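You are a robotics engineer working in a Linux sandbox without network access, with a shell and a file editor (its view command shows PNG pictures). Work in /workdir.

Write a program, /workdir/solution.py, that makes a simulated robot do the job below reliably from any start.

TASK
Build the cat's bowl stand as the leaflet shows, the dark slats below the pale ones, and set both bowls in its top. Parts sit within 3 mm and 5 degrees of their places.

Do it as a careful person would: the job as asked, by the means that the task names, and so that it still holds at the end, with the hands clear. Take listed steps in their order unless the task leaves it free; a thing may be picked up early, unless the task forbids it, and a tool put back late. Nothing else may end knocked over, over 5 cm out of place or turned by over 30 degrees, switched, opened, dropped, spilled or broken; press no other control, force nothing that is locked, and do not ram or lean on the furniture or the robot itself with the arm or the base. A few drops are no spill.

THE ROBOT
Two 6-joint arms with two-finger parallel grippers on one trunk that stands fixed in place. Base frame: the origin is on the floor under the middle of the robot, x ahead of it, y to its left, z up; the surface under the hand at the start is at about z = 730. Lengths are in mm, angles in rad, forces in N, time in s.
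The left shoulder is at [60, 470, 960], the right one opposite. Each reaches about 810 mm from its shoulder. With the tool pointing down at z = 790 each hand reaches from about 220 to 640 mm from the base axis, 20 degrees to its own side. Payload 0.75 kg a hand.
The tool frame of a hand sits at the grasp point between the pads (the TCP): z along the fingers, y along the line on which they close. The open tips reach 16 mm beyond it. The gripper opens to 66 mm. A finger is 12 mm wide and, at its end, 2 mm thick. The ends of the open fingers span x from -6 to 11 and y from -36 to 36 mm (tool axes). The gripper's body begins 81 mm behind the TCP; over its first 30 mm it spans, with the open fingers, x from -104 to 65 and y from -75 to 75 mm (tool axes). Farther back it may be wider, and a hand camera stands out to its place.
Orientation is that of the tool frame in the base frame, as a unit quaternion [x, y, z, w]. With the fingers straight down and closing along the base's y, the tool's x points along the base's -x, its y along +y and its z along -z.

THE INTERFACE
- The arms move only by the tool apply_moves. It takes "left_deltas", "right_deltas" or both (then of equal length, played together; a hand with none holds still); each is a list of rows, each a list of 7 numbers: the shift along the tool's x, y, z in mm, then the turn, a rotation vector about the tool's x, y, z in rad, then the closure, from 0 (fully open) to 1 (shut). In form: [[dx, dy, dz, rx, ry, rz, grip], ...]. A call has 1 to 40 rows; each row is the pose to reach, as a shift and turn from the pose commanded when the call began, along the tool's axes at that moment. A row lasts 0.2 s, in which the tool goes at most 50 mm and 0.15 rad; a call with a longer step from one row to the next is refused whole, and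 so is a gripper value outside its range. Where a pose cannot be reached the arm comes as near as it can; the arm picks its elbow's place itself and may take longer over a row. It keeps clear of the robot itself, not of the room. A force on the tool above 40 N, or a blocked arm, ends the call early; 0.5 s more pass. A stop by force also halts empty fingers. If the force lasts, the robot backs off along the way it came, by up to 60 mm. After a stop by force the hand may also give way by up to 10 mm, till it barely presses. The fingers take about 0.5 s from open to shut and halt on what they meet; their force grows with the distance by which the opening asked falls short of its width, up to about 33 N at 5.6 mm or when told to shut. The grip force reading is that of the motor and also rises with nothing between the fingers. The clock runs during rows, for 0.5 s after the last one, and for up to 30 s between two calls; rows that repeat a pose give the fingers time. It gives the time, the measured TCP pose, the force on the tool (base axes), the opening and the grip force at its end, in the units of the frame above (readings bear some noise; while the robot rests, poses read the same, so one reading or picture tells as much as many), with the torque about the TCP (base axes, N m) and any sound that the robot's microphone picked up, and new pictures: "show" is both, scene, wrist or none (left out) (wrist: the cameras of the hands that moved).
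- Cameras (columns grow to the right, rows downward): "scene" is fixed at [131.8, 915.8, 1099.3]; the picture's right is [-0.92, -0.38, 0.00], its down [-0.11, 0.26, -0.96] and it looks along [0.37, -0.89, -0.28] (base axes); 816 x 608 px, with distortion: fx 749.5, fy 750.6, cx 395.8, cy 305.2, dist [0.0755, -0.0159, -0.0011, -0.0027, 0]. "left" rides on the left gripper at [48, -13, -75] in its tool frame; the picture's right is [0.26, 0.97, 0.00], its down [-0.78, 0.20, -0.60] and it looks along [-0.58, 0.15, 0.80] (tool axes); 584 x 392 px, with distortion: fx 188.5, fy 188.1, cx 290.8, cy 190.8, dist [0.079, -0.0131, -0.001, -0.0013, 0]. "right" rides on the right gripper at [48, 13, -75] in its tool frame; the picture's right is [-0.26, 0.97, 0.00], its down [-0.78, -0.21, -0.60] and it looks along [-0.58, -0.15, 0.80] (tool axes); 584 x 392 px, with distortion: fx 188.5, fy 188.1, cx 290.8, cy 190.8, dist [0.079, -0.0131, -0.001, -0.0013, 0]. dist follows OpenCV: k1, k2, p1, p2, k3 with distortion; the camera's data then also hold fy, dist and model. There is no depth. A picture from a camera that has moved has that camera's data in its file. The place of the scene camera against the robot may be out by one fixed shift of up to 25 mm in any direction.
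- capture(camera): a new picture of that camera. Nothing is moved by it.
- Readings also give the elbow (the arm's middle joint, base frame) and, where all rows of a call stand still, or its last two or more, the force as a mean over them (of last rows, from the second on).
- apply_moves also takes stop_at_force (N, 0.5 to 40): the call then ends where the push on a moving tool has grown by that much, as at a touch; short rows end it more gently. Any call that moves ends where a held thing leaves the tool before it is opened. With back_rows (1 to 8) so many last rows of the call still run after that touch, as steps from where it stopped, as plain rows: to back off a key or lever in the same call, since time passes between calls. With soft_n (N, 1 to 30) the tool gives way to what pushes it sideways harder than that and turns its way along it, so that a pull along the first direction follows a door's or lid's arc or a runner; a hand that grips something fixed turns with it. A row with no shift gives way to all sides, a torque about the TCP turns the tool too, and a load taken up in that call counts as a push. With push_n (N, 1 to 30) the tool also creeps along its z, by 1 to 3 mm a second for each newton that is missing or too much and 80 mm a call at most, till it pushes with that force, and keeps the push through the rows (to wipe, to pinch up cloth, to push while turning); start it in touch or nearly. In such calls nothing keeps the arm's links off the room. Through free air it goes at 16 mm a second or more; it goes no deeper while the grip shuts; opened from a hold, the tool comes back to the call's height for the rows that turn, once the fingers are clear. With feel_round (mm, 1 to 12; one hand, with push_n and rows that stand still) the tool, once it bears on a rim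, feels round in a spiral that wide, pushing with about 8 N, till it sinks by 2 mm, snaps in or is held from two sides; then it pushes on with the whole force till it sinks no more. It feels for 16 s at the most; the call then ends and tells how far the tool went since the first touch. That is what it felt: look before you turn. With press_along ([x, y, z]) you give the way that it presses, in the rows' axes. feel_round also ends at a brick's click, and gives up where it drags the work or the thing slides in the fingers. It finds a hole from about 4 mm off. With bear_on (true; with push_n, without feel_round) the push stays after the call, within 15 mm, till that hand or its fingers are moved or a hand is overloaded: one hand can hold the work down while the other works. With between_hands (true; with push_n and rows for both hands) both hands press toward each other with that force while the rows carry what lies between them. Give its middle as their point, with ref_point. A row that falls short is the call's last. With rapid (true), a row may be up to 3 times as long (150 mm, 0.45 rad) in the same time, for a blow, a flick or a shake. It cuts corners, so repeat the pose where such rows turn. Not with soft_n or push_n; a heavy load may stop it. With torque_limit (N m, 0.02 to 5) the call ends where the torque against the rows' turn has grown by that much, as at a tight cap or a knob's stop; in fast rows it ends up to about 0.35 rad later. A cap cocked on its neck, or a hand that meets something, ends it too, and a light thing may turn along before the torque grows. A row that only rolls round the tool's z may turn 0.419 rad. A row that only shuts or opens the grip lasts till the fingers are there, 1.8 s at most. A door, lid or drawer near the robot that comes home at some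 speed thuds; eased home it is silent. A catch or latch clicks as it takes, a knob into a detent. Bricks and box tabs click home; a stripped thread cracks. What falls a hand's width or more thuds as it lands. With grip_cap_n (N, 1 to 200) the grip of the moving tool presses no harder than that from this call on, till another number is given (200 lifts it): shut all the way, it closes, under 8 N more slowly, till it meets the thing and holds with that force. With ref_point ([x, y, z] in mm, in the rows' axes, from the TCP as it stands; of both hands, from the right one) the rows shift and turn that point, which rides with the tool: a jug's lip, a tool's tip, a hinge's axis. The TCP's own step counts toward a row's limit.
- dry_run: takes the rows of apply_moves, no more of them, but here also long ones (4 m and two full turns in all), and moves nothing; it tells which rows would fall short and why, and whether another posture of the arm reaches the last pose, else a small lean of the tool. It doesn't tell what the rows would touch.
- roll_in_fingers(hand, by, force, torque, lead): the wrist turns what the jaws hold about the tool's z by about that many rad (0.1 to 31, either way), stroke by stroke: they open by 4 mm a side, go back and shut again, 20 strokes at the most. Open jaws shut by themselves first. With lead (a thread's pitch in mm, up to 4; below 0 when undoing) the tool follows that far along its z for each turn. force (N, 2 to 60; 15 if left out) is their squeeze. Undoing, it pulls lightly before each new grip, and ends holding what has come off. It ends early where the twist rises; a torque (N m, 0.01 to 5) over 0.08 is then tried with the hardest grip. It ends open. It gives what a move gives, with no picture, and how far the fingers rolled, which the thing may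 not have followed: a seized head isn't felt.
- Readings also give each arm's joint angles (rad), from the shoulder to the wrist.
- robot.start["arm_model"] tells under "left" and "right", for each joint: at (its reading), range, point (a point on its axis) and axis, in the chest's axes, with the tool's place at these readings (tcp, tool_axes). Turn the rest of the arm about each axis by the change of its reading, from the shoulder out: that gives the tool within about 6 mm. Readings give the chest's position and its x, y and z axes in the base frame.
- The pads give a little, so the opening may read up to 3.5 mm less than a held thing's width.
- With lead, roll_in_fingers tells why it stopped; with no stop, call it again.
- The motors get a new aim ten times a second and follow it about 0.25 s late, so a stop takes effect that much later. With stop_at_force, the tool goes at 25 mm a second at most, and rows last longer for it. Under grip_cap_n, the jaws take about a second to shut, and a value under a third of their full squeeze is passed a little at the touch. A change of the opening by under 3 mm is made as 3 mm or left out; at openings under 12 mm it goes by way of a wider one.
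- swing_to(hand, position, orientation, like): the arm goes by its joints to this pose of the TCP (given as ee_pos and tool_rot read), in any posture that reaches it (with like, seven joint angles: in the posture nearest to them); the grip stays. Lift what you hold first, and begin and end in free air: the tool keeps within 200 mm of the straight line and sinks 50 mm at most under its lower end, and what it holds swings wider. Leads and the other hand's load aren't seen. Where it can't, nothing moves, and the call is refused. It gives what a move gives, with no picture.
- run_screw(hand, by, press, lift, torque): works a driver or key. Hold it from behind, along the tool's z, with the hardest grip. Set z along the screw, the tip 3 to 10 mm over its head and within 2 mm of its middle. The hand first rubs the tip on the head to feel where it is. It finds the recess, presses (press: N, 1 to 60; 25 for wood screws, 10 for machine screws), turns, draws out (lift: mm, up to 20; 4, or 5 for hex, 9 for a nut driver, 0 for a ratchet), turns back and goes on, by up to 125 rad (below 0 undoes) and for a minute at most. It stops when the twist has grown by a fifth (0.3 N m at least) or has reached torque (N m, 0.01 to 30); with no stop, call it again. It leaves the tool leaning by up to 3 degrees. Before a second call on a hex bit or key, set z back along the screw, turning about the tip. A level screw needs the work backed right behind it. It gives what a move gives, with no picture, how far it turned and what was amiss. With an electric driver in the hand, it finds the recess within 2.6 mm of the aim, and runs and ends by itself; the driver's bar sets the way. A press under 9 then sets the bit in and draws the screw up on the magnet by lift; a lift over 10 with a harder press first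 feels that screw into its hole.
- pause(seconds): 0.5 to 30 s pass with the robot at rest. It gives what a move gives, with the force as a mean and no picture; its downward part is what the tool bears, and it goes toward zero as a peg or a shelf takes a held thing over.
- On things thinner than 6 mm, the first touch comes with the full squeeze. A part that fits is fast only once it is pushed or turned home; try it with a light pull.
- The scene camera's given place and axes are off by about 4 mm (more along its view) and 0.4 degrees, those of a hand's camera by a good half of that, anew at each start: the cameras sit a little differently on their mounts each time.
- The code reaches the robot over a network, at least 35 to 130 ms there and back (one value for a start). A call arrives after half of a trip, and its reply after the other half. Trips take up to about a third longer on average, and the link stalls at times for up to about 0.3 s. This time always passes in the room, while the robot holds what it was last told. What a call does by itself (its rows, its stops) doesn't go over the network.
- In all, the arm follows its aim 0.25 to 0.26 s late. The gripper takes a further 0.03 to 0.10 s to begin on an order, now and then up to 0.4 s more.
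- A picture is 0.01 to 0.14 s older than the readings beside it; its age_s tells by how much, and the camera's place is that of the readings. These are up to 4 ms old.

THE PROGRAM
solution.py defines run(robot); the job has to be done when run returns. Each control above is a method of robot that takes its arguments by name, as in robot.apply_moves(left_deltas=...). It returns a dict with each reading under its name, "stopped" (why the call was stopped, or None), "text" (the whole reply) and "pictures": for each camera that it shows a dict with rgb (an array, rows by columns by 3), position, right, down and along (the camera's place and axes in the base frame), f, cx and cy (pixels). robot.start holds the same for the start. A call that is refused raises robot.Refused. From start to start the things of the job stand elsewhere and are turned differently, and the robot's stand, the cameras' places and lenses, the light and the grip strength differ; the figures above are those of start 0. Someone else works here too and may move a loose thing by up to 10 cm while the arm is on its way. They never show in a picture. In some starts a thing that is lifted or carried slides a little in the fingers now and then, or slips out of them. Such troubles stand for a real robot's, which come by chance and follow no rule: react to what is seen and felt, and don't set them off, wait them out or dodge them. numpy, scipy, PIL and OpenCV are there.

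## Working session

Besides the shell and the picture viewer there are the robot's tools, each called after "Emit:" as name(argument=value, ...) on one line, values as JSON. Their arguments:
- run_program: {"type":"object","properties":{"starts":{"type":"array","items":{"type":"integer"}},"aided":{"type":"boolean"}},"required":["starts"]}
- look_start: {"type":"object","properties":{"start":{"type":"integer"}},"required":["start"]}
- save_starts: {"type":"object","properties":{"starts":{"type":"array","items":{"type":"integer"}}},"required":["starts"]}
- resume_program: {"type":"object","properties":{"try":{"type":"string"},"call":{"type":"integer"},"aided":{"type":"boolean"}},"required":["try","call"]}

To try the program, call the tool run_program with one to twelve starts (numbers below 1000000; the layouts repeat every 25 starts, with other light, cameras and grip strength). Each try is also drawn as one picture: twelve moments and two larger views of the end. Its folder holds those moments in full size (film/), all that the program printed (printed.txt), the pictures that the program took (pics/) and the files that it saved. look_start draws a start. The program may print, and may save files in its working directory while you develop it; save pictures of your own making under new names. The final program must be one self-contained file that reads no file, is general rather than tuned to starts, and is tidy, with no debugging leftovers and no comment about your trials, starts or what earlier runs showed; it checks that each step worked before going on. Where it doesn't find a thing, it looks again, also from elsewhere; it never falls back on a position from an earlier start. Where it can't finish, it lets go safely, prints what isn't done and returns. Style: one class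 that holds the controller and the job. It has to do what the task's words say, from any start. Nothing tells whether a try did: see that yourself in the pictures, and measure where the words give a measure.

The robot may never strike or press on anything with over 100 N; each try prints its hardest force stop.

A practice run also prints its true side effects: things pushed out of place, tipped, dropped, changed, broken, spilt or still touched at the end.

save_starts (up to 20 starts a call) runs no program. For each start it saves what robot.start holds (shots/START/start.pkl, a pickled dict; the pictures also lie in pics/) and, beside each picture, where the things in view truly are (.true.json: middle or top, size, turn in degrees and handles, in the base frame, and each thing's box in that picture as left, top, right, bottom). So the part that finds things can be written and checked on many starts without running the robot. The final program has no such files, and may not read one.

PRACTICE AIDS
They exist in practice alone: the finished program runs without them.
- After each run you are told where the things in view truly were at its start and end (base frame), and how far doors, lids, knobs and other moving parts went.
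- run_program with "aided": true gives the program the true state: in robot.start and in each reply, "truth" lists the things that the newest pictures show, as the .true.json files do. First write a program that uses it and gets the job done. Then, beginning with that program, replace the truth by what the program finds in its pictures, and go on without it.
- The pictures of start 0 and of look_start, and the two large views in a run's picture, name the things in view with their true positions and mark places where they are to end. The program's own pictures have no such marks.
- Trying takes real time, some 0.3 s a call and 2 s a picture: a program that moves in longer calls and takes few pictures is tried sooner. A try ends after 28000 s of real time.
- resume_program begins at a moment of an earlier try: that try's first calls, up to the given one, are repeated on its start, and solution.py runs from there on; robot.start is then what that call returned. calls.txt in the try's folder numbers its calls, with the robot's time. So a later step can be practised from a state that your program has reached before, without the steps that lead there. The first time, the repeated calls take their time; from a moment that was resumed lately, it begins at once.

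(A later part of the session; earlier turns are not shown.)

```bash
cd /workdir/dev && cat work.py
```

```text
    # ------------------------------------------------------------ planning

    def room(self, part, margin, slack=SLACK, cost=0.0, stretch=0.0, width=None):
        """What a hand that is about this part has to keep clear of, by the margin."""
        others, width = [body for body in self.things if body is not part], width or part.shape.width
        opening = min(width + slack, WIDEST)
        return Record(tight=relief(others, self.ground, margin), wide=relief(others, self.ground, 6), cost=cost,
                      width=width, opening=opening, hand=hand_points(opening), stretch=stretch)

    def efforts(self, arm, tools, room, drop=0.0, blind=1.0):
        """How awkward these poses are for a hand that may stop drop mm above them; infinite where impossible."""
        cost, lift = np.full(tools.shape[:-2], np.inf), np.zeros(tools.shape[:-2])
        fine = (tools[..., 2, 2] < -0.4) & (np.abs(tools[..., 2, 1]) < 0.75)
        fine[fine] = self.reachable(arm, shifted(tools[fine], (drop + 28) * EZ), room.stretch)
        lift[fine] = np.maximum(-headroom(room.tight, tools[fine], room.hand), 0)
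        tools = shifted(tools, lift[..., None] * EZ)
        fine[fine] = (lift[fine] <= drop + room.stretch) & self.reachable(arm, tools[fine], room.stretch)
        tools = tools[fine]
        q, span = self.motor_angles(arm, tools)
        slant = 2 * (1 + tools[:, 2, 2]) + 2 * blind * np.maximum(tools[:, 2, 0], 0)
        crowding = lift[fine] / 12 + np.clip(-headroom(room.wide, tools, room.hand) / 6, 0, 1)
        strain = np.maximum(span / 15 - 38.3, 0) + 4 * np.maximum(np.abs(q[:, 4] - 1.15) - 0.55, 0) + \
            np.maximum(np.abs(q[:, 5]) - 2.4, 0) + \
            np.clip((230 - tools[:, 0, 3] + arm.tool * tools[:, 0, 2]) / 30, 0, 1.5)
        unlike = np.sum(((tools[:, None] - arm.shunned) / (0.3, 0.3, 0.3, 50)) ** 2, (2, 3))
        cost[fine] = slant + crowding + strain + 3 * np.exp(-unlike).sum(1)
        return cost

    def vacant(self, part, places):
        """Those of the places where no other loose part is in this one's way."""
        others = [body for body in self.things if not body.seat and not among(body, (part, self.plinth, self.rack))]
        heights = relief(others, 0, 3)
        return [place for place in places
                if among(place.base, self.things) and headroom(heights, where(place), part.shape.points) > 0]

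    def plan(self, part, seat):
        """The first move of the best way from where a part is, at rest or held, to a seat; None if there is none."""
        shape, arms = part.shape, list(self.arms.values())
        holder = next((arm for arm in arms if arm.held is part), None)
        room = self.room(part, 2)
        tighter = self.room(part, 1, stretch=STRETCH) if holder else self.room(part, 0, 4, STOPOVER, STRETCH)
        if not self.vacant(part, [seat]):
            return None
        goals, stops = [(seat, 0.0)], self.vacant(part, stops_on(self.rack, shape))

        def moves(arm, grasps, space):
            """For each grasp, the cost of the cheapest goal to carry the part to, and which that is."""
            costs = np.array([self.efforts(arm, where(goal) @ grasps, space, goal.drop, 1.0 if goal is seat else 0.3)
                              + rest for goal, rest in goals])
            return costs.min(0), costs.argmin(0)

        def first_move(place, onward, spaces):
            options = []
            for arm, (cost, choice) in zip(arms, onward):
                rows = np.flatnonzero(np.isfinite(cost))
                for space in spaces if len(rows) else ():
                    tools = (place @ shape.twins)[:, None] @ shape.grasps[rows]
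                    total = self.efforts(arm, tools, space, blind=0.3) + (cost + shape.grasp_cost)[rows] + space.cost
                    twin, k = np.unravel_index(total.argmin(), total.shape)
                    options.append(Record(cost=total[twin, k], arm=arm, twin=shape.twins[twin], room=space,
                                          grasp=shape.grasps[rows[k]], goal=goals[choice[rows[k]]][0], slid=None))
            return min(options, key=lambda option: option.cost, default=Record(cost=np.inf))

        for stopovers in range(3):
            onward = [moves(arm, shape.grasps, room) for arm in arms]
            if holder:
                cost, choice = moves(holder, inverse(holder.in_hand @ shape.twins), tighter)
                k = cost.argmin()
                best = Record(cost=cost[k], arm=holder, twin=shape.twins[k], goal=goals[choice[k]][0])
            else:
                best = first_move(part.pose, onward, (room, tighter))
            if best.cost < STOPOVER * (stopovers + 1) + 1 or holder and best.goal is seat and np.isfinite(best.cost):
                break
            goals = [(seat, 0.0)] + [(stop, STOPOVER + first_move(where(stop), onward, (room,)).cost) for stop in stops]
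        if not np.isfinite(best.cost) and shape.edge_grasps is not None:
            best = self.plan_passing(holder, onward[holder is arms[0]][0]) if holder else self.plan_fallen(part)
        best.part, best.seat = part, seat
        return best if np.isfinite(best.cost) else None

    def easiest(self, place, grasps, costs, room):
        """The easiest of these grasps, each with its own cost, on a part in this place."""
        arms = list(self.arms.values())
        costs = np.array([self.efforts(arm, place @ grasps, room) for arm in arms]) + costs
        side, k = np.unravel_index(costs.argmin(), costs.shape)
        return Record(cost=costs[side, k], arm=arms[side], twin=np.eye(4), grasp=grasps[k], room=room, slid=None)

    def plan_fallen(self, part):
        """The best way to take a fallen slab by its edges, or else to push it to where that can be done."""
        shape = part.shape
        if abs(part.pose[2, 0]) < 0.4:
            return Record(cost=np.inf)
        part.pose = shifted(part.pose, max(BOARD + shape.width / 2 - part.pose[2, 3], 0) * EZ)
        grasps = (shape.twins[:, None] @ shape.edge_grasps).reshape(-1, 4, 4)
        costs = 8 * np.abs(grasps[:, 1, 2]) + (grasps[:, 1, 3] / 80) ** 2 + 6 * np.abs(grasps[:, 0, 1])
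        room, tighter = (self.room(part, margin, slack, stretch=STRETCH, width=2 * shape.bounds[1, 2])
                         for margin, slack in ((2, 10), (0, 7)))
        for space in (room, tighter):
            move = self.easiest(part.pose, grasps, costs, space)
            if np.isfinite(move.cost):
                return move
        pushes = (self.plan_push(part, edge, lambda place: np.isfinite(self.easiest(place, grasps, costs, room).cost))
                  for edge in np.array([EY, -EY, EZ, -EZ]) * shape.bounds[1])
        return min(pushes, key=lambda move: move.cost)

    def plan_push(self, part, edge, handy):
        """The best way to push a fallen slab by this point of its edge, till it lies flat in a handy place."""
        lying, points = part.pose, np.clip(part.shape.points, *(part.shape.bounds + np.outer([5, -5], EY + EZ)))
        room = self.room(part, 1, 0, stretch=STRETCH, width=1)
        way = -unit(lying[:3, :3] @ edge * (1, 1, 0))
        flat = lying @ spin(EY, np.arctan(lying[2, 2] / -lying[2, 0]))
        flat = shifted(flat, (carry(lying, points)[:, 2].min() - carry(flat, points)[:, 2].min() + 1) * EZ)
        tools = shifted(TAPS, lying[:3, 3] + lying[:3, :3] @ edge - RUN_UP * way - 1.5 * EZ)
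        at_first = min(headroom(room.tight, lying, points), 0)
        for stroke in np.outer(np.arange(20, 220, 15), way):
            if headroom(room.tight, shifted(lying, stroke), points) < at_first - 4:
                break
            if headroom(room.tight, shifted(flat, stroke), points) > -4 and handy(shifted(flat, stroke - 12 * way)):
                path = shifted(tools, np.linspace(0, stroke + RUN_UP * way, 6)[:, None])
                costs = np.array([self.efforts(arm, path, room, blind=0.3).max(0) for arm in self.arms.values()])
                costs += np.linalg.norm(stroke) / 40 + 4 * (1 + tools[:, 2, 2]) - np.abs(tools[:, :3, 1] @ way)
                side, k = np.unravel_index(costs.argmin(), costs.shape)
                return Record(cost=costs[side, k], arm=list(self.arms.values())[side], twin=np.eye(4), room=room,
                              grasp=inverse(lying) @ tools[k], slid=shifted(flat, stroke))
        return Record(cost=np.inf)

    def plan_passing(self, giver, onward):
        """The best way for the other hand to take a slab over by its faces, given what each grasp costs after that."""
        taker, shape, room = self.other(giver), giver.held.shape, self.room(giver.held, 2)
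        meeting = pose(MEETING) @ spin(EX, giver.side * np.pi / 4) @ spin(EZ, np.pi / 2)
        offers = meeting @ inverse(giver.in_hand @ shape.twins)
        costs = self.efforts(giver, offers, room) + np.where(giver.side * offers[:, 1, 2] < 0, 0, np.inf)
        twin = costs.argmin()
        hand = [thing(piece, offers[twin]) for piece in (PALM, finger_shape(giver.opening + SLACK))]
        costs = costs[twin] + self.efforts(taker, meeting @ shape.grasps, room) + shape.grasp_cost + onward
        for k in np.argsort(costs)[:np.isfinite(costs).sum()]:
            if not any(inside(carry(meeting @ shape.grasps[k], room.hand), body, 9).any() for body in hand):
                return Record(cost=costs[k], arm=taker, twin=shape.twins[twin], grasp=shape.grasps[k], room=room,
                              meeting=meeting)
        return Record(cost=np.inf)

    def choose(self, step):
        """The next move for a step: on with the part in work, else with one that lies, else the easiest."""
        held = [arm.held for arm in self.arms.values() if arm.held]
        for seat in step:
            loose = [body for body in self.things if body.shape is seat.shape and not body.seat]
            groups = [held] if held else [[body for body in loose if body is self.last],
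                                          [body for body in loose if abs(body.pose[2, 2]) < 0.9], loose]
            for parts in () if seat.part else groups:
                moves = [move for move in (self.plan(part, seat) for part in parts if among(part, loose)) if move]
                if moves:
                    return min(moves, key=lambda move: move.cost)
        for part in [] if held else loose:
            self.forget(part)
        raise Trouble(f'no {step[0].shape.name} is found within reach')

    # ------------------------------------------------------------ handling

    @staticmethod
    def way_out(tool):
        """The way up that runs between the fingers."""
        return unit(EZ - tool[2, 1] * tool[:3, 1])

    def approach(self, move):
        """Go over a part and look at it closely; returns whether the plan still holds."""
        arm, part = move.arm, move.part
        self.park(self.other(arm))
        planned = part.pose = part.pose @ move.twin
        hover = shifted(planned @ move.grasp, 50 * self.way_out(planned @ move.grasp))
        self.travel(arm, shifted(hover, max(5 - headroom(self.heights(arm, 4), hover, hand_points(WIDEST)), 0) * EZ))
        views = self.pictures([arm])
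        if not self.look(views, part, 4):
            self.find_again(part)
            return False
        turned = part.shape is LEG and self.turn_grooves(views, part, 5 + 10 * self.replans)
        change = gap(part.pose, planned)
        holds = not turned and max(np.linalg.norm(change[:3]), 15 * np.linalg.norm(change[3:])) < 4 + self.replans
        self.replans = 0 if holds else self.replans + 1
        self.tick_off()
        return holds and not part.seat

    def pick(self, move):
        """Take a part up."""
        arm, part = move.arm, move.part
        if not self.close_on(move, self.way_out(part.pose @ move.grasp)):
            self.let_go(arm, move.room.opening)
            self.find_again(part)
            raise Trouble(f'the fingers missed the {part.shape.name}')
        arm.origin = part.pose
        self.withdraw(arm, 40 * EZ)
        self.watch(self.pictures([arm], scene=False))

    def push(self, move):
        """Push a fallen slab to a freer place with the shut fingers."""
        arm, part, before = move.arm, move.part, move.part.pose
        tool, stroke = arm.bias @ before @ move.grasp, gap(move.slid, before)[:3] * (1, 1, 0)
        way, length = unit(stroke), np.linalg.norm(stroke) + RUN_UP - 4
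        self.set_grip(arm, 0)
        self.lower(arm, shifted(tool, 20 * EZ))
        self.lower(arm, tool, free=False)
        stages = shifted(tool, np.outer(np.linspace(0, length, int(length / 14) + 2), way))
        for start, goal in zip(stages, stages[1:]):
            self.follow(arm, self.line(arm, goal, 7, start)[1:], free=False)
            if gap(goal, self.true_tool(arm))[:3] @ way > 6:
                break
        part.pose = shifted(move.slid, gap(self.true_tool(arm), stages[-1])[:3] @ way * way)
        self.withdraw(arm, 55 * EZ - 8 * way)
        self.set_grip(arm, WIDEST)
        self.find_again(part)
        if np.linalg.norm(gap(part.pose, before)[:3]) < 4:
            raise Trouble(f'the {part.shape.name} does not slide')

    def pass_on(self, move):
        """Hand a slab over in the air."""
        giver, taker = self.other(move.arm), move.arm
        giver.in_hand = giver.in_hand @ move.twin
        offer, take = move.meeting @ inverse(giver.in_hand), move.meeting @ move.grasp
        self.park(taker)
        for arm, tool in ((giver, offer), (taker, take)):
            self.travel(arm, shifted(tool, 90 * self.way_out(tool)))
        self.lower(giver, offer, self.way_out(offer))
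        way = self.way_out(take)
        self.lower(taker, shifted(take, 55 * way), way)
        self.watch(self.pictures([giver, taker]))
        if not self.close_on(move, way):
            self.let_go(taker, move.room.opening)
            raise Trouble(f'the {move.part.shape.name} could not be passed on')
        taker.origin = where(stops_on(self.rack, move.part.shape)[2])
        self.let_go(giver, WIDEST)
        self.watch(self.pictures([taker]))

    def close_on(self, move, way):
        """Go in to the grasp and shut the fingers; returns whether they hold the part there.

        The top hangs level only by the very middle of its bridge, where that is narrowest.
        """
        arm, part, room = move.arm, move.part, move.room
        tool = arm.bias @ part.pose @ move.grasp
        self.set_grip(arm, room.opening)
        self.lower(arm, shifted(tool, 26 * way), way)
        for attempt, along in enumerate((0, -2, 2, 0)):
            if attempt:
                self.set_grip(arm, room.opening)
            self.lower(arm, shifted(tool, along * np.cross(tool[:3, 1], way)), way, free=False)
            if gap(self.true_tool(arm), tool)[:3] @ way > 5.5:
                return False
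            self.set_grip(arm, 0)
            if part.shape is not TOP or arm.opening < room.width + 0.85:
                break
        if abs(arm.opening + 1 - room.width) < 4.5:
            arm.held, arm.grasp, arm.in_hand = part, move.grasp, inverse(self.seen_tool(arm)) @ part.pose
            arm.in_hand[1, 3] = inverse(move.grasp)[1, 3]
        return arm.held is part

    def let_go(self, arm, opening):
        self.relax(arm)
        arm.held = None
        self.set_grip(arm, max(opening, arm.opening + 6))
        self.withdraw(arm, 55 * self.way_out(self.true_tool(arm)))
        self.set_grip(arm, WIDEST)

    def set_down(self, arm):
        """Give up a grasp: set the part gently where it came from or on the rack, whichever is handier."""
        part, room = arm.held, self.room(arm.held, 1)
        grasp = arm.grasp if part.shape is TOP else inverse(arm.in_hand)
        stops = [where(stop) for stop in self.vacant(part, stops_on(self.rack, part.shape)) if not stop.entry]
        tools = np.array([arm.origin, *stops])[:, None] @ part.shape.twins @ grasp
        costs = self.efforts(arm, tools, room, blind=0.3)
        costs[0] = np.minimum(costs[0] + 3, 100)
        costs += np.linalg.norm(gap(tools, self.true_tool(arm)) * np.repeat([0.01, 3], 3), axis=-1)
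        tool = tools[np.unravel_index(costs.argmin(), costs.shape)]
        if np.linalg.norm(gap(tool, self.true_tool(arm))[:2]) > 20:
            self.park(self.other(arm))
            self.travel(arm, shifted(tool, 45 * EZ))
        for height in [*np.arange(min(gap(self.true_tool(arm), tool)[2] - 8, 40), 3, -8), -1]:
            self.lower(arm, shifted(tool, height * EZ), free=False)
            if gap(self.true_tool(arm), tool)[2] > height + 4.5:
                break
        self.let_go(arm, room.opening)
        part.pose = tool @ inverse(grasp)
        self.find_again(part)

    def find_again(self, part):
        """Look for a part near where it was thought to be, and forget it if it is not there."""
        views = self.examine(part)
        if not self.look(views, part, 12):
            self.forget(part)
            raise Trouble(f'the {part.shape.name} is not where it was')
        if part.shape is LEG:
            self.turn_grooves(views, part, 2)

    def carry_to(self, arm, goal, height, free=True):
        """Lower the held part to a height over its goal; returns whether it got there."""
        arm.aim = arm.bias @ shifted(where(goal), height * EZ) @ inverse(arm.in_hand)
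        if not self.reachable(arm, arm.aim, STRETCH + 2):
            raise Trouble(f'the {goal.name} is out of reach with this grasp')
        self.lower(arm, arm.aim, free=free)
        return misfit(arm.held, goal)[:, 2].max() < height + 6

    def sweep_across(self, arm, goal):
        """Keep a part that has caught on a rim lightly pressed, and move it across its holes.

        A hand that is held up is also thrust away from its shoulder, so it is drawn back as well.
        """
        part, last = arm.held, arm.aim
        step = leverage(gap(last, part.pose)[:3]) @ (gap(where(goal), part.pose) * (2, 2, 0, 0, 0, 2))
        step[:3] += 0.2 * gap(self.true_tool(arm), last)[2] * unit((arm.shoulder - last[:3, 3]) * (1, 1, 0)) - 2 * EZ
        arm.aim = nudge(last, step)
        self.follow(arm, self.line(arm, arm.aim, 2, last)[1:], free=False)

    def thread(self, eyes, goal):
        """Bring the held part into the mouth of its holes or grooves; returns whether it went in."""
        arm = eyes[0]
        self.watch(self.pictures(eyes, scene=False))
        self.carry_to(arm, goal, goal.entry - 8, free=False)
        for sweeps in range(4):
            self.watch(self.pictures(eyes))
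            if entered(arm.held, goal) or sweeps == 3 or np.abs(misfit(arm.held, goal).mean(0)[:2]).max() > 5:
                return entered(arm.held, goal)
            self.sweep_across(arm, goal)

    def insert(self, eyes, goal, room):
        """Lower the held part to its goal as far as the fingers have room, trying anew where it catches."""
        arm = eyes[0]
        for _ in range(3):
            self.watch(self.pictures(eyes))
            if self.carry_to(arm, goal, goal.entry + 7) and (not goal.entry or self.thread(eyes, goal)):
                lift = -headroom(room.tight, where(goal) @ inverse(arm.in_hand), room.hand)
                lift = np.clip(lift, -2, max(goal.entry - 8, 3))
                for height in [*np.arange(goal.entry - 28, lift + 4, -20), lift]:
                    if not self.carry_to(arm, goal, height, free=False):
                        break
                if not goal.entry or entered(arm.held, goal):
                    return
            self.withdraw(arm, (goal.entry + 22 - misfit(arm.held, goal)[:, 2].min()) * EZ)
        raise Trouble(f'the {goal.name} does not go in')

    def put(self, move):
        """Set the held part down at the move's goal, and check where it is then."""
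        arm, part, goal = move.arm, move.part, move.goal
        arm.in_hand, other, eyes = arm.in_hand @ move.twin, self.other(arm), [arm]
        self.park(other)
        self.travel(arm, shifted(where(goal), (goal.entry + 24) * EZ) @ inverse(arm.in_hand))
        if goal.entry and not among(part.shape, (LEG, BOWL)):
            ends = carry(part.pose, np.outer([-0.9, 0, 0.9], part.shape.bounds[1] * EY))
            long = part.shape is not PANEL
            target = ends[np.argmax(other.side * ends[:, 1]) if long else 1]
            eyes += [other] * self.point_camera(other, part, target, 190 if long else 260)
        room = self.room(part, 1)
        self.insert(eyes, goal, room)
        self.let_go(arm, room.opening)
        part.pose = where(goal)
        views = self.pictures(eyes)
        if not self.look(views, part, 5) or not self.sits(part, goal) or \
                part.shape is LEG and self.turn_grooves(views, part, -5):
            self.find_again(part)
        self.tick_off()
        if goal is move.seat and not goal.part:
            raise Trouble(f'the {goal.name} does not sit right')
        if part.shape is BOWL and part.seat:
            self.centre(arm, part)

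    def off_centre(self, arm, bowl):
        """The level way from a seated bowl to the middle of its hole, as this hand sees it."""
        bowl.pose = where(bowl.seat)
        self.conclude(self.adjust(self.pictures([arm]), [(bowl, spread((2, 2, 0.15), 0.15))]), bowl)
        return gap(where(bowl.seat), bowl.pose)[:3] * (1, 1, 0)

    def centre(self, arm, bowl):
        """Nudge a seated bowl till it is seen in the middle of its hole."""
        lookout, off = self.true_tool(arm), self.off_centre(arm, bowl)
        pushes = 0
        while np.linalg.norm(off) > NUDGE + 0.1 * pushes:
            if pushes == 6:
                bowl.seat.part = bowl.seat = None
                raise Trouble('the bowl does not stay in the middle of its hole')
            self.push_bowl(bowl, off)
            self.park(self.other(arm))
            self.travel(arm, lookout)
            off, pushes = self.off_centre(arm, bowl), pushes + 1

    def push_bowl(self, bowl, shift):
        """Shift a seated bowl a little, from inside, with the shut fingers."""
        way, room, arms = unit(shift), self.room(bowl, 1), list(self.arms.values())
        tools = touches(bowl.pose[:3, 3] + shift, way)
        costs = np.array([self.efforts(arm, tools, room, 15, 0.3) + self.parked(arm) for arm in arms])
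        side, k = np.unravel_index((costs - 2 * tools[:, :3, 2] @ way).argmin(), costs.shape)
        if not np.isfinite(costs[side, k]):
            raise Trouble('the bowl cannot be reached in its hole')
        arm = arms[side]
        self.park(self.other(arm))
        self.travel(arm, shifted(tools[k], 45 * EZ - 12 * way))
        self.off_centre(arm, bowl)
        tool = arm.bias @ touches(bowl.pose[:3, 3] + shift, way)[k]
        self.set_grip(arm, 0)
        self.lower(arm, shifted(tool, -12 * way))
        self.lower(arm, tool, -way, free=False)
        self.withdraw(arm, 40 * EZ - 20 * way)
        self.set_grip(arm, WIDEST)

    def tick_off(self):
        """Count the seats as filled in which a part is seen to sit."""
        for seat in self.seats:
            for part in self.things:
                if part.shape is seat.shape and not part.seat and not seat.part and self.sits(part, seat):
                    seat.part, part.seat = part, seat

    @staticmethod
    def sits(part, place):
        align(part, where(place))
        return (np.abs(misfit(part, place)) < (5, 5, 2.8)).all()

    # ------------------------------------------------------------ the job

    def empty_hands(self):
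        for arm in self.arms.values():
            if arm.held:
                self.set_grip(arm, 0)
                if arm.opening > 3:
                    self.set_down(arm)
                else:
                    self.dropped_at = arm.held.pose[:2, 3]
                    self.forget(arm.held)
                    self.let_go(arm, 30)

    def work(self):
        """Fill the seats in the leaflet's order, till all are done or troubles get too many."""
        troubles, troubled = 0, True
        for _ in range(150):
            step, aim = next((step for step in self.steps if not all(seat.part for seat in step)), None), None
            if step is None:
                return
            try:
                if troubled:
                    troubled = False
                    self.empty_hands()
                    self.stale = bool(self.missing())
                if self.stale and not any(arm.held for arm in self.arms.values()):
                    self.take_stock()
                    continue
                move = self.choose(step)
                self.last = move.part
                if move.arm.held:
                    aim = where(move.goal) @ inverse(move.arm.in_hand @ move.twin)
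                    self.put(move)
                    troubles *= move.goal is not move.seat
                elif self.other(move.arm).held:
                    aim = move.meeting @ move.grasp
                    self.pass_on(move)
                else:
                    aim = move.part.pose @ move.twin @ move.grasp
                    if self.approach(move):
                        (self.pick if move.slid is None else self.push)(move)
            except (Trouble, self.robot.Refused) as trouble:
                print('Trying anew, as', trouble)
                troubles, troubled = troubles + 1, True
                if troubles > 8:
                    raise
                if aim is not None:
                    move.arm.shunned = np.vstack([move.arm.shunned, [aim]])

    def build(self):
        for stages in ((self.survey, self.work), (self.empty_hands,), (self.park_both,)):
            try:
                for stage in stages:
                    stage()
            except (Trouble, self.robot.Refused) as trouble:
                print('Stopped because', trouble)
        undone = [seat.name for seat in self.seats if not seat.part]
        print('Not done: ' + ', '.join(undone) if undone else 'The stand is built and both bowls are in it.')
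```

```bash
cd /workdir/dev && cat plan.py && cat find.py
```

```text
# ---------------------------------------------------------------- grasps and seats

PINCH = np.array([3.5, 0, 10])  # where the pads press, in the tool's frame
VIEW_EDGE = 52.0  # how far along the tool's x a hand camera sees what the hand holds


def pinches(points, headings, leans, roll=0):
    """Tool poses for all these pinch points (x runs along the heading), headings and leans, in degrees."""
    tools = pose(points)[:, None] @ spin(EX, rad(roll)) @ tool_at((0, 0, 0), 0.0, rad(leans)) @ pose(-PINCH)
    return (spin(EZ, rad(headings))[:, None, None] @ tools).reshape(-1, 4, 4)


def edge_pinches(places):
    """Tool poses that pinch a slab edge to edge, at these places along it."""
    level = spin(EY, np.pi / 2) @ pinches([(x, 0, 1.5) for x in places], [90, 270], range(-32, 33, 8))
    return np.concatenate([level @ pose(PINCH) @ spin(EX, roll) @ pose(-PINCH) for roll in rad([-11, 0, 11])])


def handle(shape, grasps, width, twins, reach=np.inf, sight=6.0):
    """Tell a shape its grasps, the fingers' gap, and the turns that leave it alike.

    A grasp costs more as it lies off the shape's middle, by 1 at the reach, and as more of the shape lies
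    behind the hand camera's view, by the worth of its sight.
    """
    pinch = carry(grasps, PINCH[None])[:, 0]
    unseen = np.mean(carry(inverse(grasps), shape.points)[..., 0] > VIEW_EDGE, 1)
    shape.grasps, shape.width, shape.twins, shape.edge_grasps = grasps, width, np.array(twins), None
    shape.grasp_cost = np.sum((pinch / reach) ** 2, 1) + sight * (unseen - unseen.min()) + \
        0.3 * (np.sum(pinch * grasps[:, :3, 2], 1) > 0)


HALF_TURNS = [np.eye(4), *spin(np.eye(3), np.pi)]
SLAT_GRASPS = pinches([(x, 0, z) for x in range(-110, 111, 10) for z in (1, 8)], [90, 270], range(-60, 61, 5))
handle(LEG, pinches([(x, 0, z) for x in (-9.5, -5, 0, 5, 9.5) for z in (-27, -18, -7, 7, 18, 27)], [0, 90, 180, 270],
                    np.arange(-180, 180, 7.5)), 28.0, [np.eye(4), spin(unit([1, 1, 0]), np.pi)], (7, 7, 26))
handle(DARK_SLAT, SLAT_GRASPS, 8.0, HALF_TURNS, (90, 90, 9))
handle(PALE_SLAT, SLAT_GRASPS, 8.0, HALF_TURNS, (90, 90, 9))
handle(PANEL, pinches([(x, 0, z) for x in range(-20, 21, 10) for z in (10, 20)], [90, 270], range(-60, 61, 5)),
       8.0, HALF_TURNS, (25, 25, 22))
handle(TOP, pinches([(-0.7, 0, -2)], [0, 180], range(-45, 46, 3)), 29.0, HALF_TURNS, sight=0)
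# The outer finger slants from the bowl's flange to its wall; in any other grasp the bowl would swing.
handle(BOWL, np.concatenate([pinches([(0, 47.2 * side, -8.0)], range(0, 360, 15), range(-30, 26, 5), -32 * side)
                             for side in (-1, 1)]), 9.0, spin(EZ, rad(np.arange(0, 360, 15))))

# A slab that has fallen flat can only be taken by its edges; the panel near an end, to leave room for the other hand.
DARK_SLAT.edge_grasps = PALE_SLAT.edge_grasps = edge_pinches(range(-115, 116, 23))
PANEL.edge_grasps = edge_pinches((-32, 32))
# The ways to set the ends of the shut fingers on a point.
TAPS = tool_at((0, 0, 0), rad(np.arange(0, 360, 15))[:, None], rad(np.arange(0, 50, 5))).reshape(-1, 4, 4) @ \
    pose([-PINCH[0], 0, -16])


def touches(middle, way, depth=9.0, slope=0.25):
    """Tool poses in which the shut fingers reach into a bowl and touch its wall, along the way from its middle."""
    sections = np.linspace(*FINGER[:2], 120)
    corners = np.array([(x, y, z) for z, x0, x1, _, half in sections for x, y in product((x0, x1), (-half, half))])
    tools = shifted(TAPS, -depth * EZ)
    points = carry(tools, corners)
    wall = np.where(points[..., 2] < 0, BOWL_MOUTH + slope * points[..., 2], 1e3)
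    strokes = np.sqrt(wall ** 2 - (points @ np.cross(EZ, way)) ** 2) - points @ way
    return shifted(tools, middle + np.outer(strokes.min(1), way))


def squared(in_hand):
    """The nearest pose of a flat-faced part that lies flat between the pads."""
    across = in_hand[:3, :3] @ np.round(in_hand[1, :3])
    flat = pose(PINCH, turn(np.cross(across, EY))) @ pose(-PINCH) @ in_hand
    return shifted(flat, -flat[1, 3] * EY)


def slips(tool, in_hand):
    """Where a held part would be after sliding down or tipping between the pads."""
    down = -unit(tool[2, :3] * (1, 0, 1))
    return [tool @ pose(PINCH + slide * down) @ spin(EY, rad(tip)) @ pose(-PINCH) @ in_hand
            for slide, tip in ((12, 0), (24, 0), (34, 0), (4, 18), (4, -18))]


def spot(name, shape, base, at, yaw=0, entry=0.0, drop=0.0, attitude=np.eye(4)):
    """A place for a part on a base. The part meets its holes entry mm above it, and may be let go drop mm early."""
    return Record(name=name, shape=shape, base=base, local=pose(at) @ spin(EZ, rad(yaw)) @ attitude, entry=entry,
                  drop=drop, part=None)


def seats_on(plinth):
    """The leaflet's steps in their order; in each, the far seats come first."""
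    rows, ends = (('far', 1), ('near', -1)), (('right', -1), ('left', 1))
    return [[spot(f'{row} {end} leg', LEG, plinth, (60 * x, 140 * y, 42), 180 * (y > 0) + 90 * (x != y), 15)
             for row, x in rows for end, y in ends],
            [spot(f'{row} dark slat', DARK_SLAT, plinth, (60 * x, 0, 26), 0, 64, 48) for row, x in rows],
            [spot(f'{row} pale slat', PALE_SLAT, plinth, (60 * x, 0, 58), 0, 32, 20) for row, x in rows],
            [spot(f'{end} end panel', PANEL, plinth, (0, 140 * y, 41.5), 90, 64, 30) for end, y in ends],
            [spot('top', TOP, plinth, (0, 0, 82), 0, 15)],
            [spot(f'{end} bowl', BOWL, plinth, (0, 66 * y, 91), 0, 40, 30) for end, y in ends]]


def stops_on(rack, shape):
    """Where a part can stand on the rack, to be taken again by another grasp or by the other hand."""
    if shape is LEG:
        return [spot('rack', LEG, rack, (*at, 40), yaw, 15) for at in RACK_HOLES for yaw in (0, 90, 180, 270)] + \
            [spot('rack', LEG, rack, (0, y, 22), attitude=spin(EX, np.pi / 2) @ spin(EZ, roll))
             for y in (-72, 0, 72) for roll in rad([0, 90, 180, 270])]
    height = 8 - shape.bounds[0, 2]
    return [spot('rack', shape, rack, (0, y, height)) for y in (-72, -36, 0, 36, 72) if shape is not TOP]


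def where(place):
    return place.base.pose @ place.local


def misfit(part, place):
    """How far each of the part's corners is from where the place wants it."""
    corners = box_points(part.shape.bounds)
    return carry(part.pose, corners) - carry(where(place), corners)


def entered(part, place):
    return misfit(part, place)[:, 2].max() < place.entry - 3.5


def align(part, target):
    """Of the part's poses that look alike, take the one nearest to the target."""
    twins = part.pose @ part.shape.twins
    part.pose = twins[np.argmin(np.linalg.norm(gap(twins, target)[:, 3:], axis=1))]
    # ------------------------------------------------------------ finding the parts

    def area(self):
        """Where on the bench parts may lie."""
        x, y = self.site[:2, 3]
        return (x - 330, x + 230), (y - 560, y + 550)

    def settle(self, views, body, doubt):
        """Move a roughly placed body onto its edges in the views; returns how well it agrees with them."""
        views, known = best_views(views, body, 7, self.things), belief([body], doubt)
        if not views:
            return 0.0
        seek(views[:5], body, doubt, self.things, (3, 2.5, 2, 1.5, 1.2))
        fit(views, [body], [known], self.things, reaches=(3, 2))
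        return agreement(body)

    def turn_grooves(self, views, leg, lead=0.0):
        """Turn a leg by quarters if its grooves fit the views better so, by the lead; returns whether it did."""
        views, others = best_views(views, leg, 7, self.things), [body for body in self.things if body is not leg]
        options = [thing(LEG, leg.pose @ spin(EZ, quarter * np.pi / 2)) for quarter in range(4)]
        for option in options:
            fit(views, [option], [belief([option], spread(1.5, 3))], others, reaches=(2, 2))
        best = max(options, key=lambda option: merit(option) + lead * (option is options[0]))
        if best is not options[0]:
            leg.pose = best.pose
        return best is not options[0]

    def best_of(self, shape, places, *stages):
        """A body in the one of these places that settles best; each stage names views, a shift and an angle."""
        options = [thing(shape, place) for place in places]
        return max(options, key=lambda body: sum(self.settle(views, body, spread(shift, angle, body.pose))
                                                 for views, shift, angle in stages))

    def leg_candidates(self, views, count, fallen):
        """Up to count bodies that may be a leg, with their scores; a fallen one is sought in all headings."""
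        rest = [unexplained(view, self.things) for view in views if fallen]
        for place in orange_rods(views, self.area(), BOARD, count, self.things):
            if fallen:
                starts = [place, *shifted(spin(EY, np.pi / 2), place[:3, 3]) @ spin(EX, rad(np.arange(0, 180, 30)))]
                place = self.best_of(LEG, starts, (rest, 14, (15, 15, 25)), (rest, 5, (6, 6, 15))).pose
            leg = self.best_of(LEG, place @ spin(EZ, rad([0, 30, 60])), (views, (2.5, 2.5, 4), (5, 5, 12)))
            self.turn_grooves(views, leg)
            yield self.settle(views, leg, spread(1.5, 3)), leg

    def dark_places(self, views):
        """A fallen dark slat shows few edges against the bench, so it is placed by the outline of its colour."""
        outlines = [silhouettes(view) for view in views]
        stages = (outlines, (5, 12, 5), (2, 10, 2)), (outlines, (2, 4, 2), (1, 8, 1)), (views, (1, 2, 1), (0.5, 4, 0.5))
        return [self.best_of(DARK_SLAT, [*place @ ROLLS, *shifted(place, -15 * EZ) @ ROLLS], *stages).pose
                for place in dark_bars(views, self.area(), BOARD - 4, self.things)]

    def slab_places(self, views, shape, fallen):
        """Likely poses, best first: as the part is laid out, or in any attitude within the area where it has fallen."""
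        if not fallen:
            headings = [0] if shape is BOWL else np.arange(0, 180, 290 / shape.bounds[1, 1])
            return sweep(views, shape, np.array([BOARD + RESTS[shape.name][0]]), self.area(), attitudes(headings), 60)
        if shape is DARK_SLAT:
            return self.dark_places(views)
        return sweep((unexplained(view, self.things) for view in views), shape, BOARD + np.arange(-4, 140, 5), fallen,
                     attitudes(*FALLS[shape.name]), 90, 3.0 + np.ptp(fallen[1]) / 1000, 2.5)

    def slab_candidates(self, views, shape, count, fallen):
        """Up to count bodies that may be a slab or bowl of this shape, with their scores."""
        tried, floor, beneath = [], self.ground - 12, relief(self.things, self.ground, 3)

        def possible(body, doubt):
            """Whether the body neither sinks into anything nor floats, give or take the doubt."""
            lifted = thing(shape, shifted(body.pose, doubt * EZ))
            return headroom(floor, lifted.pose, shape.points) > 0 and \
                headroom(beneath, body.pose, shape.points) < 20 + doubt and \
                not any(overlap(lifted, other) for other in self.things) and \
                not any(overlap(body, other) for other in tried)

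        for body in (thing(shape, place) for place in self.slab_places(views, shape, fallen)):
            if len(tried) < count and possible(body, 10):
                if fallen and shape is PALE_SLAT:
                    body = self.best_of(shape, body.pose @ ROLLS, (views, (3, 12, 3), (1.5, 10, 1.5)))
                elif fallen and shape is not DARK_SLAT:
                    self.settle(views, body, doubt_of(body, 7))
                score = self.settle(views, body, resting_doubt(body))
                red, green, _ = face_colour(views, body, self.things)
                dark = green < 135 and red > 1.1 * green
                right_wood = among(shape, (PLINTH, TOP, BOWL)) or dark == (shape is DARK_SLAT)
                yield score * possible(body, 4) * right_wood, body
                tried.append(body)

    def search(self, views, shape, count, fallen):
        """Add up to count bodies of this shape that the views show to the known things; returns whether any is."""
        if shape is LEG:
            options = self.leg_candidates(views, count + 1, fallen)
        else:
            fallen = None if among(shape, (PLINTH, RACK)) else fallen
            options = self.slab_candidates(views, shape, count + (7 if fallen else 3), fallen)
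        found, needed = 0, 0.62 if fallen else 0.57
        for score, body in sorted(options, key=lambda item: -item[0]):
            if found < count and score > needed and not any(overlap(body, other) for other in self.things):
                found += 1
                base = next((base for base in (self.plinth, self.rack) if base.shape is shape), None)
                if base:
                    half_turn = spin(EZ, np.pi * (body.pose[0, 0] < 0))
                    base.pose, body = body.pose @ half_turn, base
                self.things.append(body)
                for seat in self.seats:
                    if seat.base is body and seat.part:
                        seat.part.pose = where(seat)
                        self.things.append(seat.part)
        return found > 0

    def missing(self):
        """The shapes of which some are not accounted for, with their number."""
        counts = [(shape, count - sum(body.shape is shape for body in self.things)) for shape, count in KIT]
        return [(shape, count) for shape, count in counts if count]

    def forget(self, body):
        """Strike out a thing that is not where it was thought to be, with all that is built on it."""
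        if body.seat and among(self.plinth, self.things):
            body.seat.part = body.seat = None
        self.stale = True
        self.things = [other for other in self.things
                       if other is not body and not (other.seat and other.seat.base is body)]

    def refit(self, views):
        """Fit all things and the views to each other, and forget what the views do not bear out."""
        held = [arm.held for arm in self.arms.values()]
        for arm in self.arms.values():
            arm.doubt = np.diag(ARM_ERRORS ** 2) / 9
        loose = [body for body in self.things if not body.seat and not among(body, [self.plinth, *held])]
        for known in self.adjust(views, [(body, resting_doubt(body)) for body in loose]):
            self.learn(known)
        for body in [body for body in self.things if not among(body, held)]:
            needed = 0.7 if body.shape is BOWL else 0.55
            if agreement(body) < needed if among(body, loose) else self.absent(body, 0.4):
                self.forget(body)

    def search_all(self, views):
        """Search the views for all that is missing; the large things first, as they hide others."""
        self.set_ground(BOARD)
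        near = [] if self.dropped_at is None else [(0, [(at - 130, at + 130) for at in self.dropped_at])]
        for size, fallen in [(132, None), (0, None), (0, None), *near, (0, self.area())]:
            missing = [(shape, count) for shape, count in self.missing() if shape.bounds[1, 1] > size]
            if any([self.search(views, shape, count, fallen) for shape, count in missing]):
                self.refit(views)
        self.stale = False

    def take_stock(self):
        """Look over the whole board anew."""
        self.rounds += 1
        self.set_ground(BOARD + 130)
        views = [view for arm in self.arms.values() for view in self.scan(arm)]
        self.refit(views)
        self.search_all(views)
        self.tick_off()

    def survey(self):
        """Find the plinth, learn the errors of arms and cameras, and find the parts."""
        for arm in self.arms.values():
            self.swing(arm, self.motor_angles(arm, self.home(arm))[0])
        for guess in range(4):
            views = self.calibrate(self.find_plinth(self.picture('scene'))[guess])
            if views:
                break
            self.park_both()
        else:
            raise Trouble('the plinth is not to be seen')
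        self.search_all(views)
        scene = self.picture('scene')
        known = belief([scene], spread(12, 0.4))
        aim(scene, self.things, known.doubt)
        fit([scene], self.things, [known])
        self.scene_pose = scene.pose
        self.even_colours('scene', [scene])
```

```bash
cd /workdir/dev && cat foreign.py t57.py t58.py t52.py build.py sheet.py; ls ../runs/020_start106 ../runs/020_start106/pics | head -30; cat ../runs/020_start106/printed.txt; ls ../runs/020_start106/pics | wc -l
```

```text
"""views from the pics of an unlogged try, with the state of a logged try of the same start"""
from snap import *
import json,cv2
class Foreign:
    def __init__(s,run,name):
        s.run,s.d=run,'/workdir/runs/'+name+'/pics/'; s.cal={}; s.last={}; s.n=0
        for h in ('left','right'):
            P=[(StandBuilder.reading(run.R.L[i-1][2] if h+'_ee_pos' in run.R.L[i-1][2] else next(x[2] for x in run.R.L[i::-1] if h+'_ee_pos' in x[2]),h),camera_pose(r['pictures'][h])) for i,(n,k,r) in enumerate(run.R.L) if n=='capture' and k['camera']==h]
            A=np.vstack([np.hstack([t[:3,:3],np.eye(3)]) for t,c in P]); x=np.linalg.lstsq(A,np.concatenate([c[:3,3]-t[:3,3] for t,c in P]),rcond=None)[0]
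            s.cal[h]=(pose(x[:3],Rotation.from_matrix([t[:3,:3].T@c[:3,:3] for t,c in P]).mean().as_matrix()),x[3:])
    def load(s,n):
        f=glob.glob(s.d+'%03d_*.json'%n)[0]; p=json.load(open(f)); p['rgb']=cv2.imread(f[:-4]+'png')[...,::-1]; return f[len(s.d)+4:-5],p
    def capture(s,camera): return {'pictures':{camera:s.p}}
    def views(s,b,ns,opening=None):
        b.robot=s; out=[]; L=[s.load(n) for n in ns]
        def place(name,p):
            if name!='scene':
                m,o=s.cal[name]; a=b.arms[name]; a.q=joints_for(a,shifted(camera_pose(p),-o)@inverse(m))[0]; a.opening=(opening or {}).get(name,65.9)
        for name,p in L[::-1]: place(name,p)
        for n,(name,p) in zip(ns,L):
            place(name,p); s.p=p; s.n=n; out.append(b.picture(name))
        return out
from foreign import *
r=Run('021_start106'); F=Foreign(r,'020_start106')
b,views,part=r.restore(r.at(245)); b.tp=None
V=F.views(b,[266,267,268]); print(g6(gap(part.pose,where(b.goal))))
b.look(V,part,5); print(misfit(part,b.goal).round(1)); ims=[overlay(v,[part],1) for v in V[:2]]
V=F.views(b,[271,273,276,279,280]); b.look(V,part,12); print(np.abs(misfit(part,b.goal)).max(0).round(1))
cv2.imwrite('/workdir/v/a.png',np.vstack([np.hstack(ims),np.hstack([overlay(v,[part],1) for v in V[:2]]),np.hstack([overlay(v,[part],1) for v in V[2:4]])]))
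from foreign import *
r=Run('021_start106'); F=Foreign(r,'020_start106'); rng=np.random.default_rng(int(sys.argv[1]))
for k in range(12):
    b,views,part=r.restore(r.at(245)); b.tp=None
    for a in b.arms.values(): a.errors=a.errors+rng.multivariate_normal(np.zeros(15),a.doubt)
    part.pose=where(b.goal)@part.shape.twins[rng.integers(4)]
    V=F.views(b,[266,267,268]); b.look(V,part,5)
    V=F.views(b,[271,273,276,279,280]); b.look(V,part,12)
"""t52.py RUN_startS n: search_all on a snapshot, then choose"""
from snap import *
r=Run(sys.argv[1])
for n in map(int,sys.argv[2:]):
    b,views,_=r.restore(r.at(n)); b.rounds=1; b.refit(views); t=time.time(); b.search_all(views); b.tick_off(); print('%.0fs'%(time.time()-t))
    step=next(s for s in b.steps if not all(x.part for x in s))
    for part in [p for p in b.things if not p.seat and p.shape is step[0].shape]:
        t=time.time(); seat=next(s for s in step if not s.part); m=b.plan(part,seat); o='%s %s t%d:'%(part.shape.name,part.pose[:3,3].round(),np.degrees(np.arccos(abs(part.pose[2,2]))))
        if m: o+=' %s %s %s cost %.1f open %d %s'%(m.arm.name,carry(m.grasp,PINCH[None])[0].round(),tl(part.pose@m.twin@m.grasp),m.cost,m.room.opening,'goal '+m.goal.name if hasattr(m,'goal') else 'edges' if m.slid is None else 'SLIDE '+g6(gap(m.slid,part.pose)))
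        print(o,'%.1fs'%(time.time()-t),flush=True)
"""python build.py [final | dev [MAIN]]: joins the pieces into dev/stand.py and writes solution.py"""
import sys,os,re
D='/workdir/dev/'
def text(n):
    s=open(D+n).read()
    return re.sub(r'^(from \S+ import .*|import \S+( as \S+)?)\n','',s,flags=re.M).strip('\n')+'\n'
HEAD=open(D+'head.txt').read()
body=HEAD+'\n'+text('geo.py')+'\n\n'+text('vis.py')+'\n\n'+''.join(text(n)+'\n\n' for n in ('plan.py',) if os.path.exists(D+n))+text('job.py')+''.join('\n'+text(n) for n in ('see.py','find.py','work.py') if os.path.exists(D+n))
open(D+'stand.py','w').write(body)
mode=sys.argv[1] if len(sys.argv)>1 else ''
if mode=='final':
    open('/workdir/solution.py','w').write(body+'\n\ndef run(robot):\n    StandBuilder(robot).build()\n')
elif mode=='dev':
    open('/workdir/solution.py','w').write(body+'\n\n'+open(D+'rig.py').read()+'\n'+open(D+'tracer.py').read()+(open(D+sys.argv[3]).read() if len(sys.argv)>3 else '')+'\ndef run(robot):\n    dev_run(robot,%r)\n'%(sys.argv[2] if len(sys.argv)>2 else 'build'))
"""sheet.py RUN_startS cols name...: pictures of a try -> v/a.png (scene pictures cropped by CROP=x0,y0,x1,y1)"""
import sys,cv2,glob,os,numpy as np
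d='/workdir/runs/'+sys.argv[1]+'/pics/'; cols=int(sys.argv[2]); ims=[]
for n in sys.argv[3:]:
    f=glob.glob(d+n+'_*.png')[0]; im=cv2.imread(f)
    if 'scene' in f and 'CROP' in os.environ: x0,y0,x1,y1=map(int,os.environ['CROP'].split(',')); im=im[y0:y1,x0:x1]
    im=cv2.resize(im,(520,350),interpolation=cv2.INTER_AREA); cv2.putText(im,os.path.basename(f)[:-4],(4,18),0,.6,(0,0,255),2); ims.append(im)
ims+=[ims[0]*0]*(-len(ims)%cols)
cv2.imwrite('/workdir/v/a.png',np.vstack([np.hstack(ims[k:k+cols]) for k in range(0,len(ims),cols)]))
../runs/020_start106:
calls.txt
film
film.png
pics
printed.txt
solution.py

../runs/020_start106/pics:
000_left.json
000_left.png
000_right.json
000_right.png
000_scene.json
000_scene.png
003_scene.json
003_scene.png
005_left.json
005_left.png
008_left.json
008_left.png
010_left.json
010_left.png
013_left.json
013_left.png
015_left.json
015_left.png
018_left.json
018_left.png
020_left.json
Trying anew, as the near dark slat does not sit right
Trying anew, as the plinth has been moved
Trying anew, as no dark slat is found within reach
Trying anew, as no dark slat is found within reach
Trying anew, as no dark slat is found within reach
Trying anew, as no dark slat is found within reach
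Trying anew, as no dark slat is found within reach
Trying anew, as no dark slat is found within reach
Trying anew, as no dark slat is found within reach
Stopped because no dark slat is found within reach
Not done: near dark slat, far pale slat, near pale slat, right end panel, left end panel, top, right bowl, left bowl
556
```

```bash
cd /workdir/dev && grep -n "align\b\|align(" *.py | grep -v "^stand" ; grep -n "def thing" -A6 vis.py; grep -n "def inside" -A16 vis.py;  grep -n "def overlap" -A10 vis.py; grep -n "def headroom" -A14 vis.py; grep -n "def relief" -A24 vis.py; cat snap.py
```

```text
plan.py:120:def align(part, target):
work.py:409:        align(part, where(place))
101:def thing(shape, place):
102-    return Record(shape=shape, pose=place, seat=None, support=np.zeros((1, 2)))
103-
104-
105-# The kit, in mm. The long sides of plinth, top, rack, slats and panels run along their y.
106-CORNERS = rectangle(60.0, 140.0)
107-BOWL_HOLES = np.array([(0, -66.0), (0, 66.0)])
154:def inside(points, body, margin=0.0):
155-    """Which points lie in the body, widened by the margin."""
156-    inner = carry(inverse(body.pose), points)[:, None]
157-    return ((inner > body.shape.boxes[:, 0] - margin) & (inner < body.shape.boxes[:, 1] + margin)).all(2).any(1)
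158-
159-
160-def overlap(first, second):
161-    """Whether two bodies would fill the same space."""
162-    return any(inside(carry(a.pose, a.shape.points * 0.7 + a.shape.bounds.mean(0) * 0.3), b).mean() > 0.1
163-               for a, b in ((first, second), (second, first)))
164-
165-
166-# ---------------------------------------------------------------- cameras
167-
168-def camera_pose(picture):
169-    axes = np.column_stack([picture['right'], picture['down'], picture['along']])
170-    return pose(picture['position'], Rotation.from_matrix(axes).as_matrix())
160:def overlap(first, second):
161-    """Whether two bodies would fill the same space."""
162-    return any(inside(carry(a.pose, a.shape.points * 0.7 + a.shape.bounds.mean(0) * 0.3), b).mean() > 0.1
163-               for a, b in ((first, second), (second, first)))
164-
165-
166-# ---------------------------------------------------------------- cameras
167-
168-def camera_pose(picture):
169-    axes = np.column_stack([picture['right'], picture['down'], picture['along']])
170-    return pose(picture['position'], Rotation.from_matrix(axes).as_matrix())
751:def headroom(heights, poses, points):
752-    """For each pose, how far the lowest of its points stays above the relief."""
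753-    world = carry(poses.astype(np.float32), points.astype(np.float32))
754-    i, j = (np.clip(world[..., k] - RELIEF_CORNER[k] + 0.5, 0, RELIEF_SIZE[k] - 1).astype(int) for k in (0, 1))
755-    return (world[..., 2] - heights[i, j]).min(-1)
740:def relief(things, ground, margin):
741-    """The things drawn over the ground's relief, all widened by the margin."""
742-    heights = np.zeros(RELIEF_SIZE, np.float32)
743-    hulls = [carry(item.pose, hull) for item in things for hull in item.shape.hulls]
744-    for hull in sorted(hulls, key=lambda hull: hull[:, 2].max()):
745-        outline = cv2.convexHull(np.round(16 * (hull[:, :2] - RELIEF_CORNER))[:, ::-1].astype(np.int32))
746-        cv2.fillConvexPoly(heights, outline, hull[:, 2].max(), cv2.LINE_8, 4)
747-    kernel = cv2.getStructuringElement(cv2.MORPH_ELLIPSE if margin < 6 else cv2.MORPH_RECT, (2 * margin + 1,) * 2)
748-    return cv2.dilate(np.maximum(heights, ground), kernel)
749-
750-
751-def headroom(heights, poses, points):
752-    """For each pose, how far the lowest of its points stays above the relief."""
753-    world = carry(poses.astype(np.float32), points.astype(np.float32))
754-    i, j = (np.clip(world[..., k] - RELIEF_CORNER[k] + 0.5, 0, RELIEF_SIZE[k] - 1).astype(int) for k in (0, 1))
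755-    return (world[..., 2] - heights[i, j]).min(-1)
from t9 import *
import glob
exec(open('/workdir/dev/tracer.py').read())
SH={s.name:s for s,_ in KIT}
class Run:
    def __init__(s,name):
        s.d=glob.glob('/workdir/runs/'+name)[0]; s.R=Replay(s.d); s.snaps=[]
        with open(s.d+'/snaps.pkl','rb') as f:
            while True:
                try: s.snaps.append(pickle.load(f))
                except EOFError: break
    def at(s,n): return next(x for x in s.snaps if x['n']==n)
    def restore(s,x,cls=None):
        b=(cls or Dev)(s.R); b.snap=lambda *a:None; b.save=False; b.out='/tmp'
        for n,p,seat in x['things']:
            o={'plinth':b.plinth,'rack':b.rack}.get(n) or thing(SH[n],p); o.pose=p; b.things.append(o)
            if seat: o.seat=next(t for t in b.seats if t.name==seat); o.seat.part=o
        b.site,b.scene_pose,b.balance=x['site'],x['scene_pose'],x['balance']; b.set_ground(BOARD)
        for n,a in x['arms'].items():
            vars(b.arms[n]).update(copy.deepcopy(a)); b.arms[n].held=None if a['held'] is None else b.things[a['held']]
        for o in b.things: o.support=np.zeros((1,2))
        for a in b.arms.values():
            if hasattr(a,'given_mount'): a.mount=nudge(a.given_mount,a.errors[9:]); a.errors=np.r_[a.errors[:9],np.zeros(6)]; a.doubt[9:]=0; a.doubt[:,9:]=0; a.doubt[9:,9:]=np.diag(ARM_ERRORS[9:]**2)/4
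        views=[]
        for n,name,arms in x['views']:
            for k,(q,o) in arms.items(): b.arms[k].q,b.arms[k].opening=q,o
            s.R.n=n-1; views.append(b.picture(name))
        if x['goal']: g=x['goal']; b.goal=Record(name=g[0],base=b.plinth if g[1]=='plinth' else b.rack,local=g[2],entry=g[3])
        return b,views,b.things[x['part'] or 0]
```

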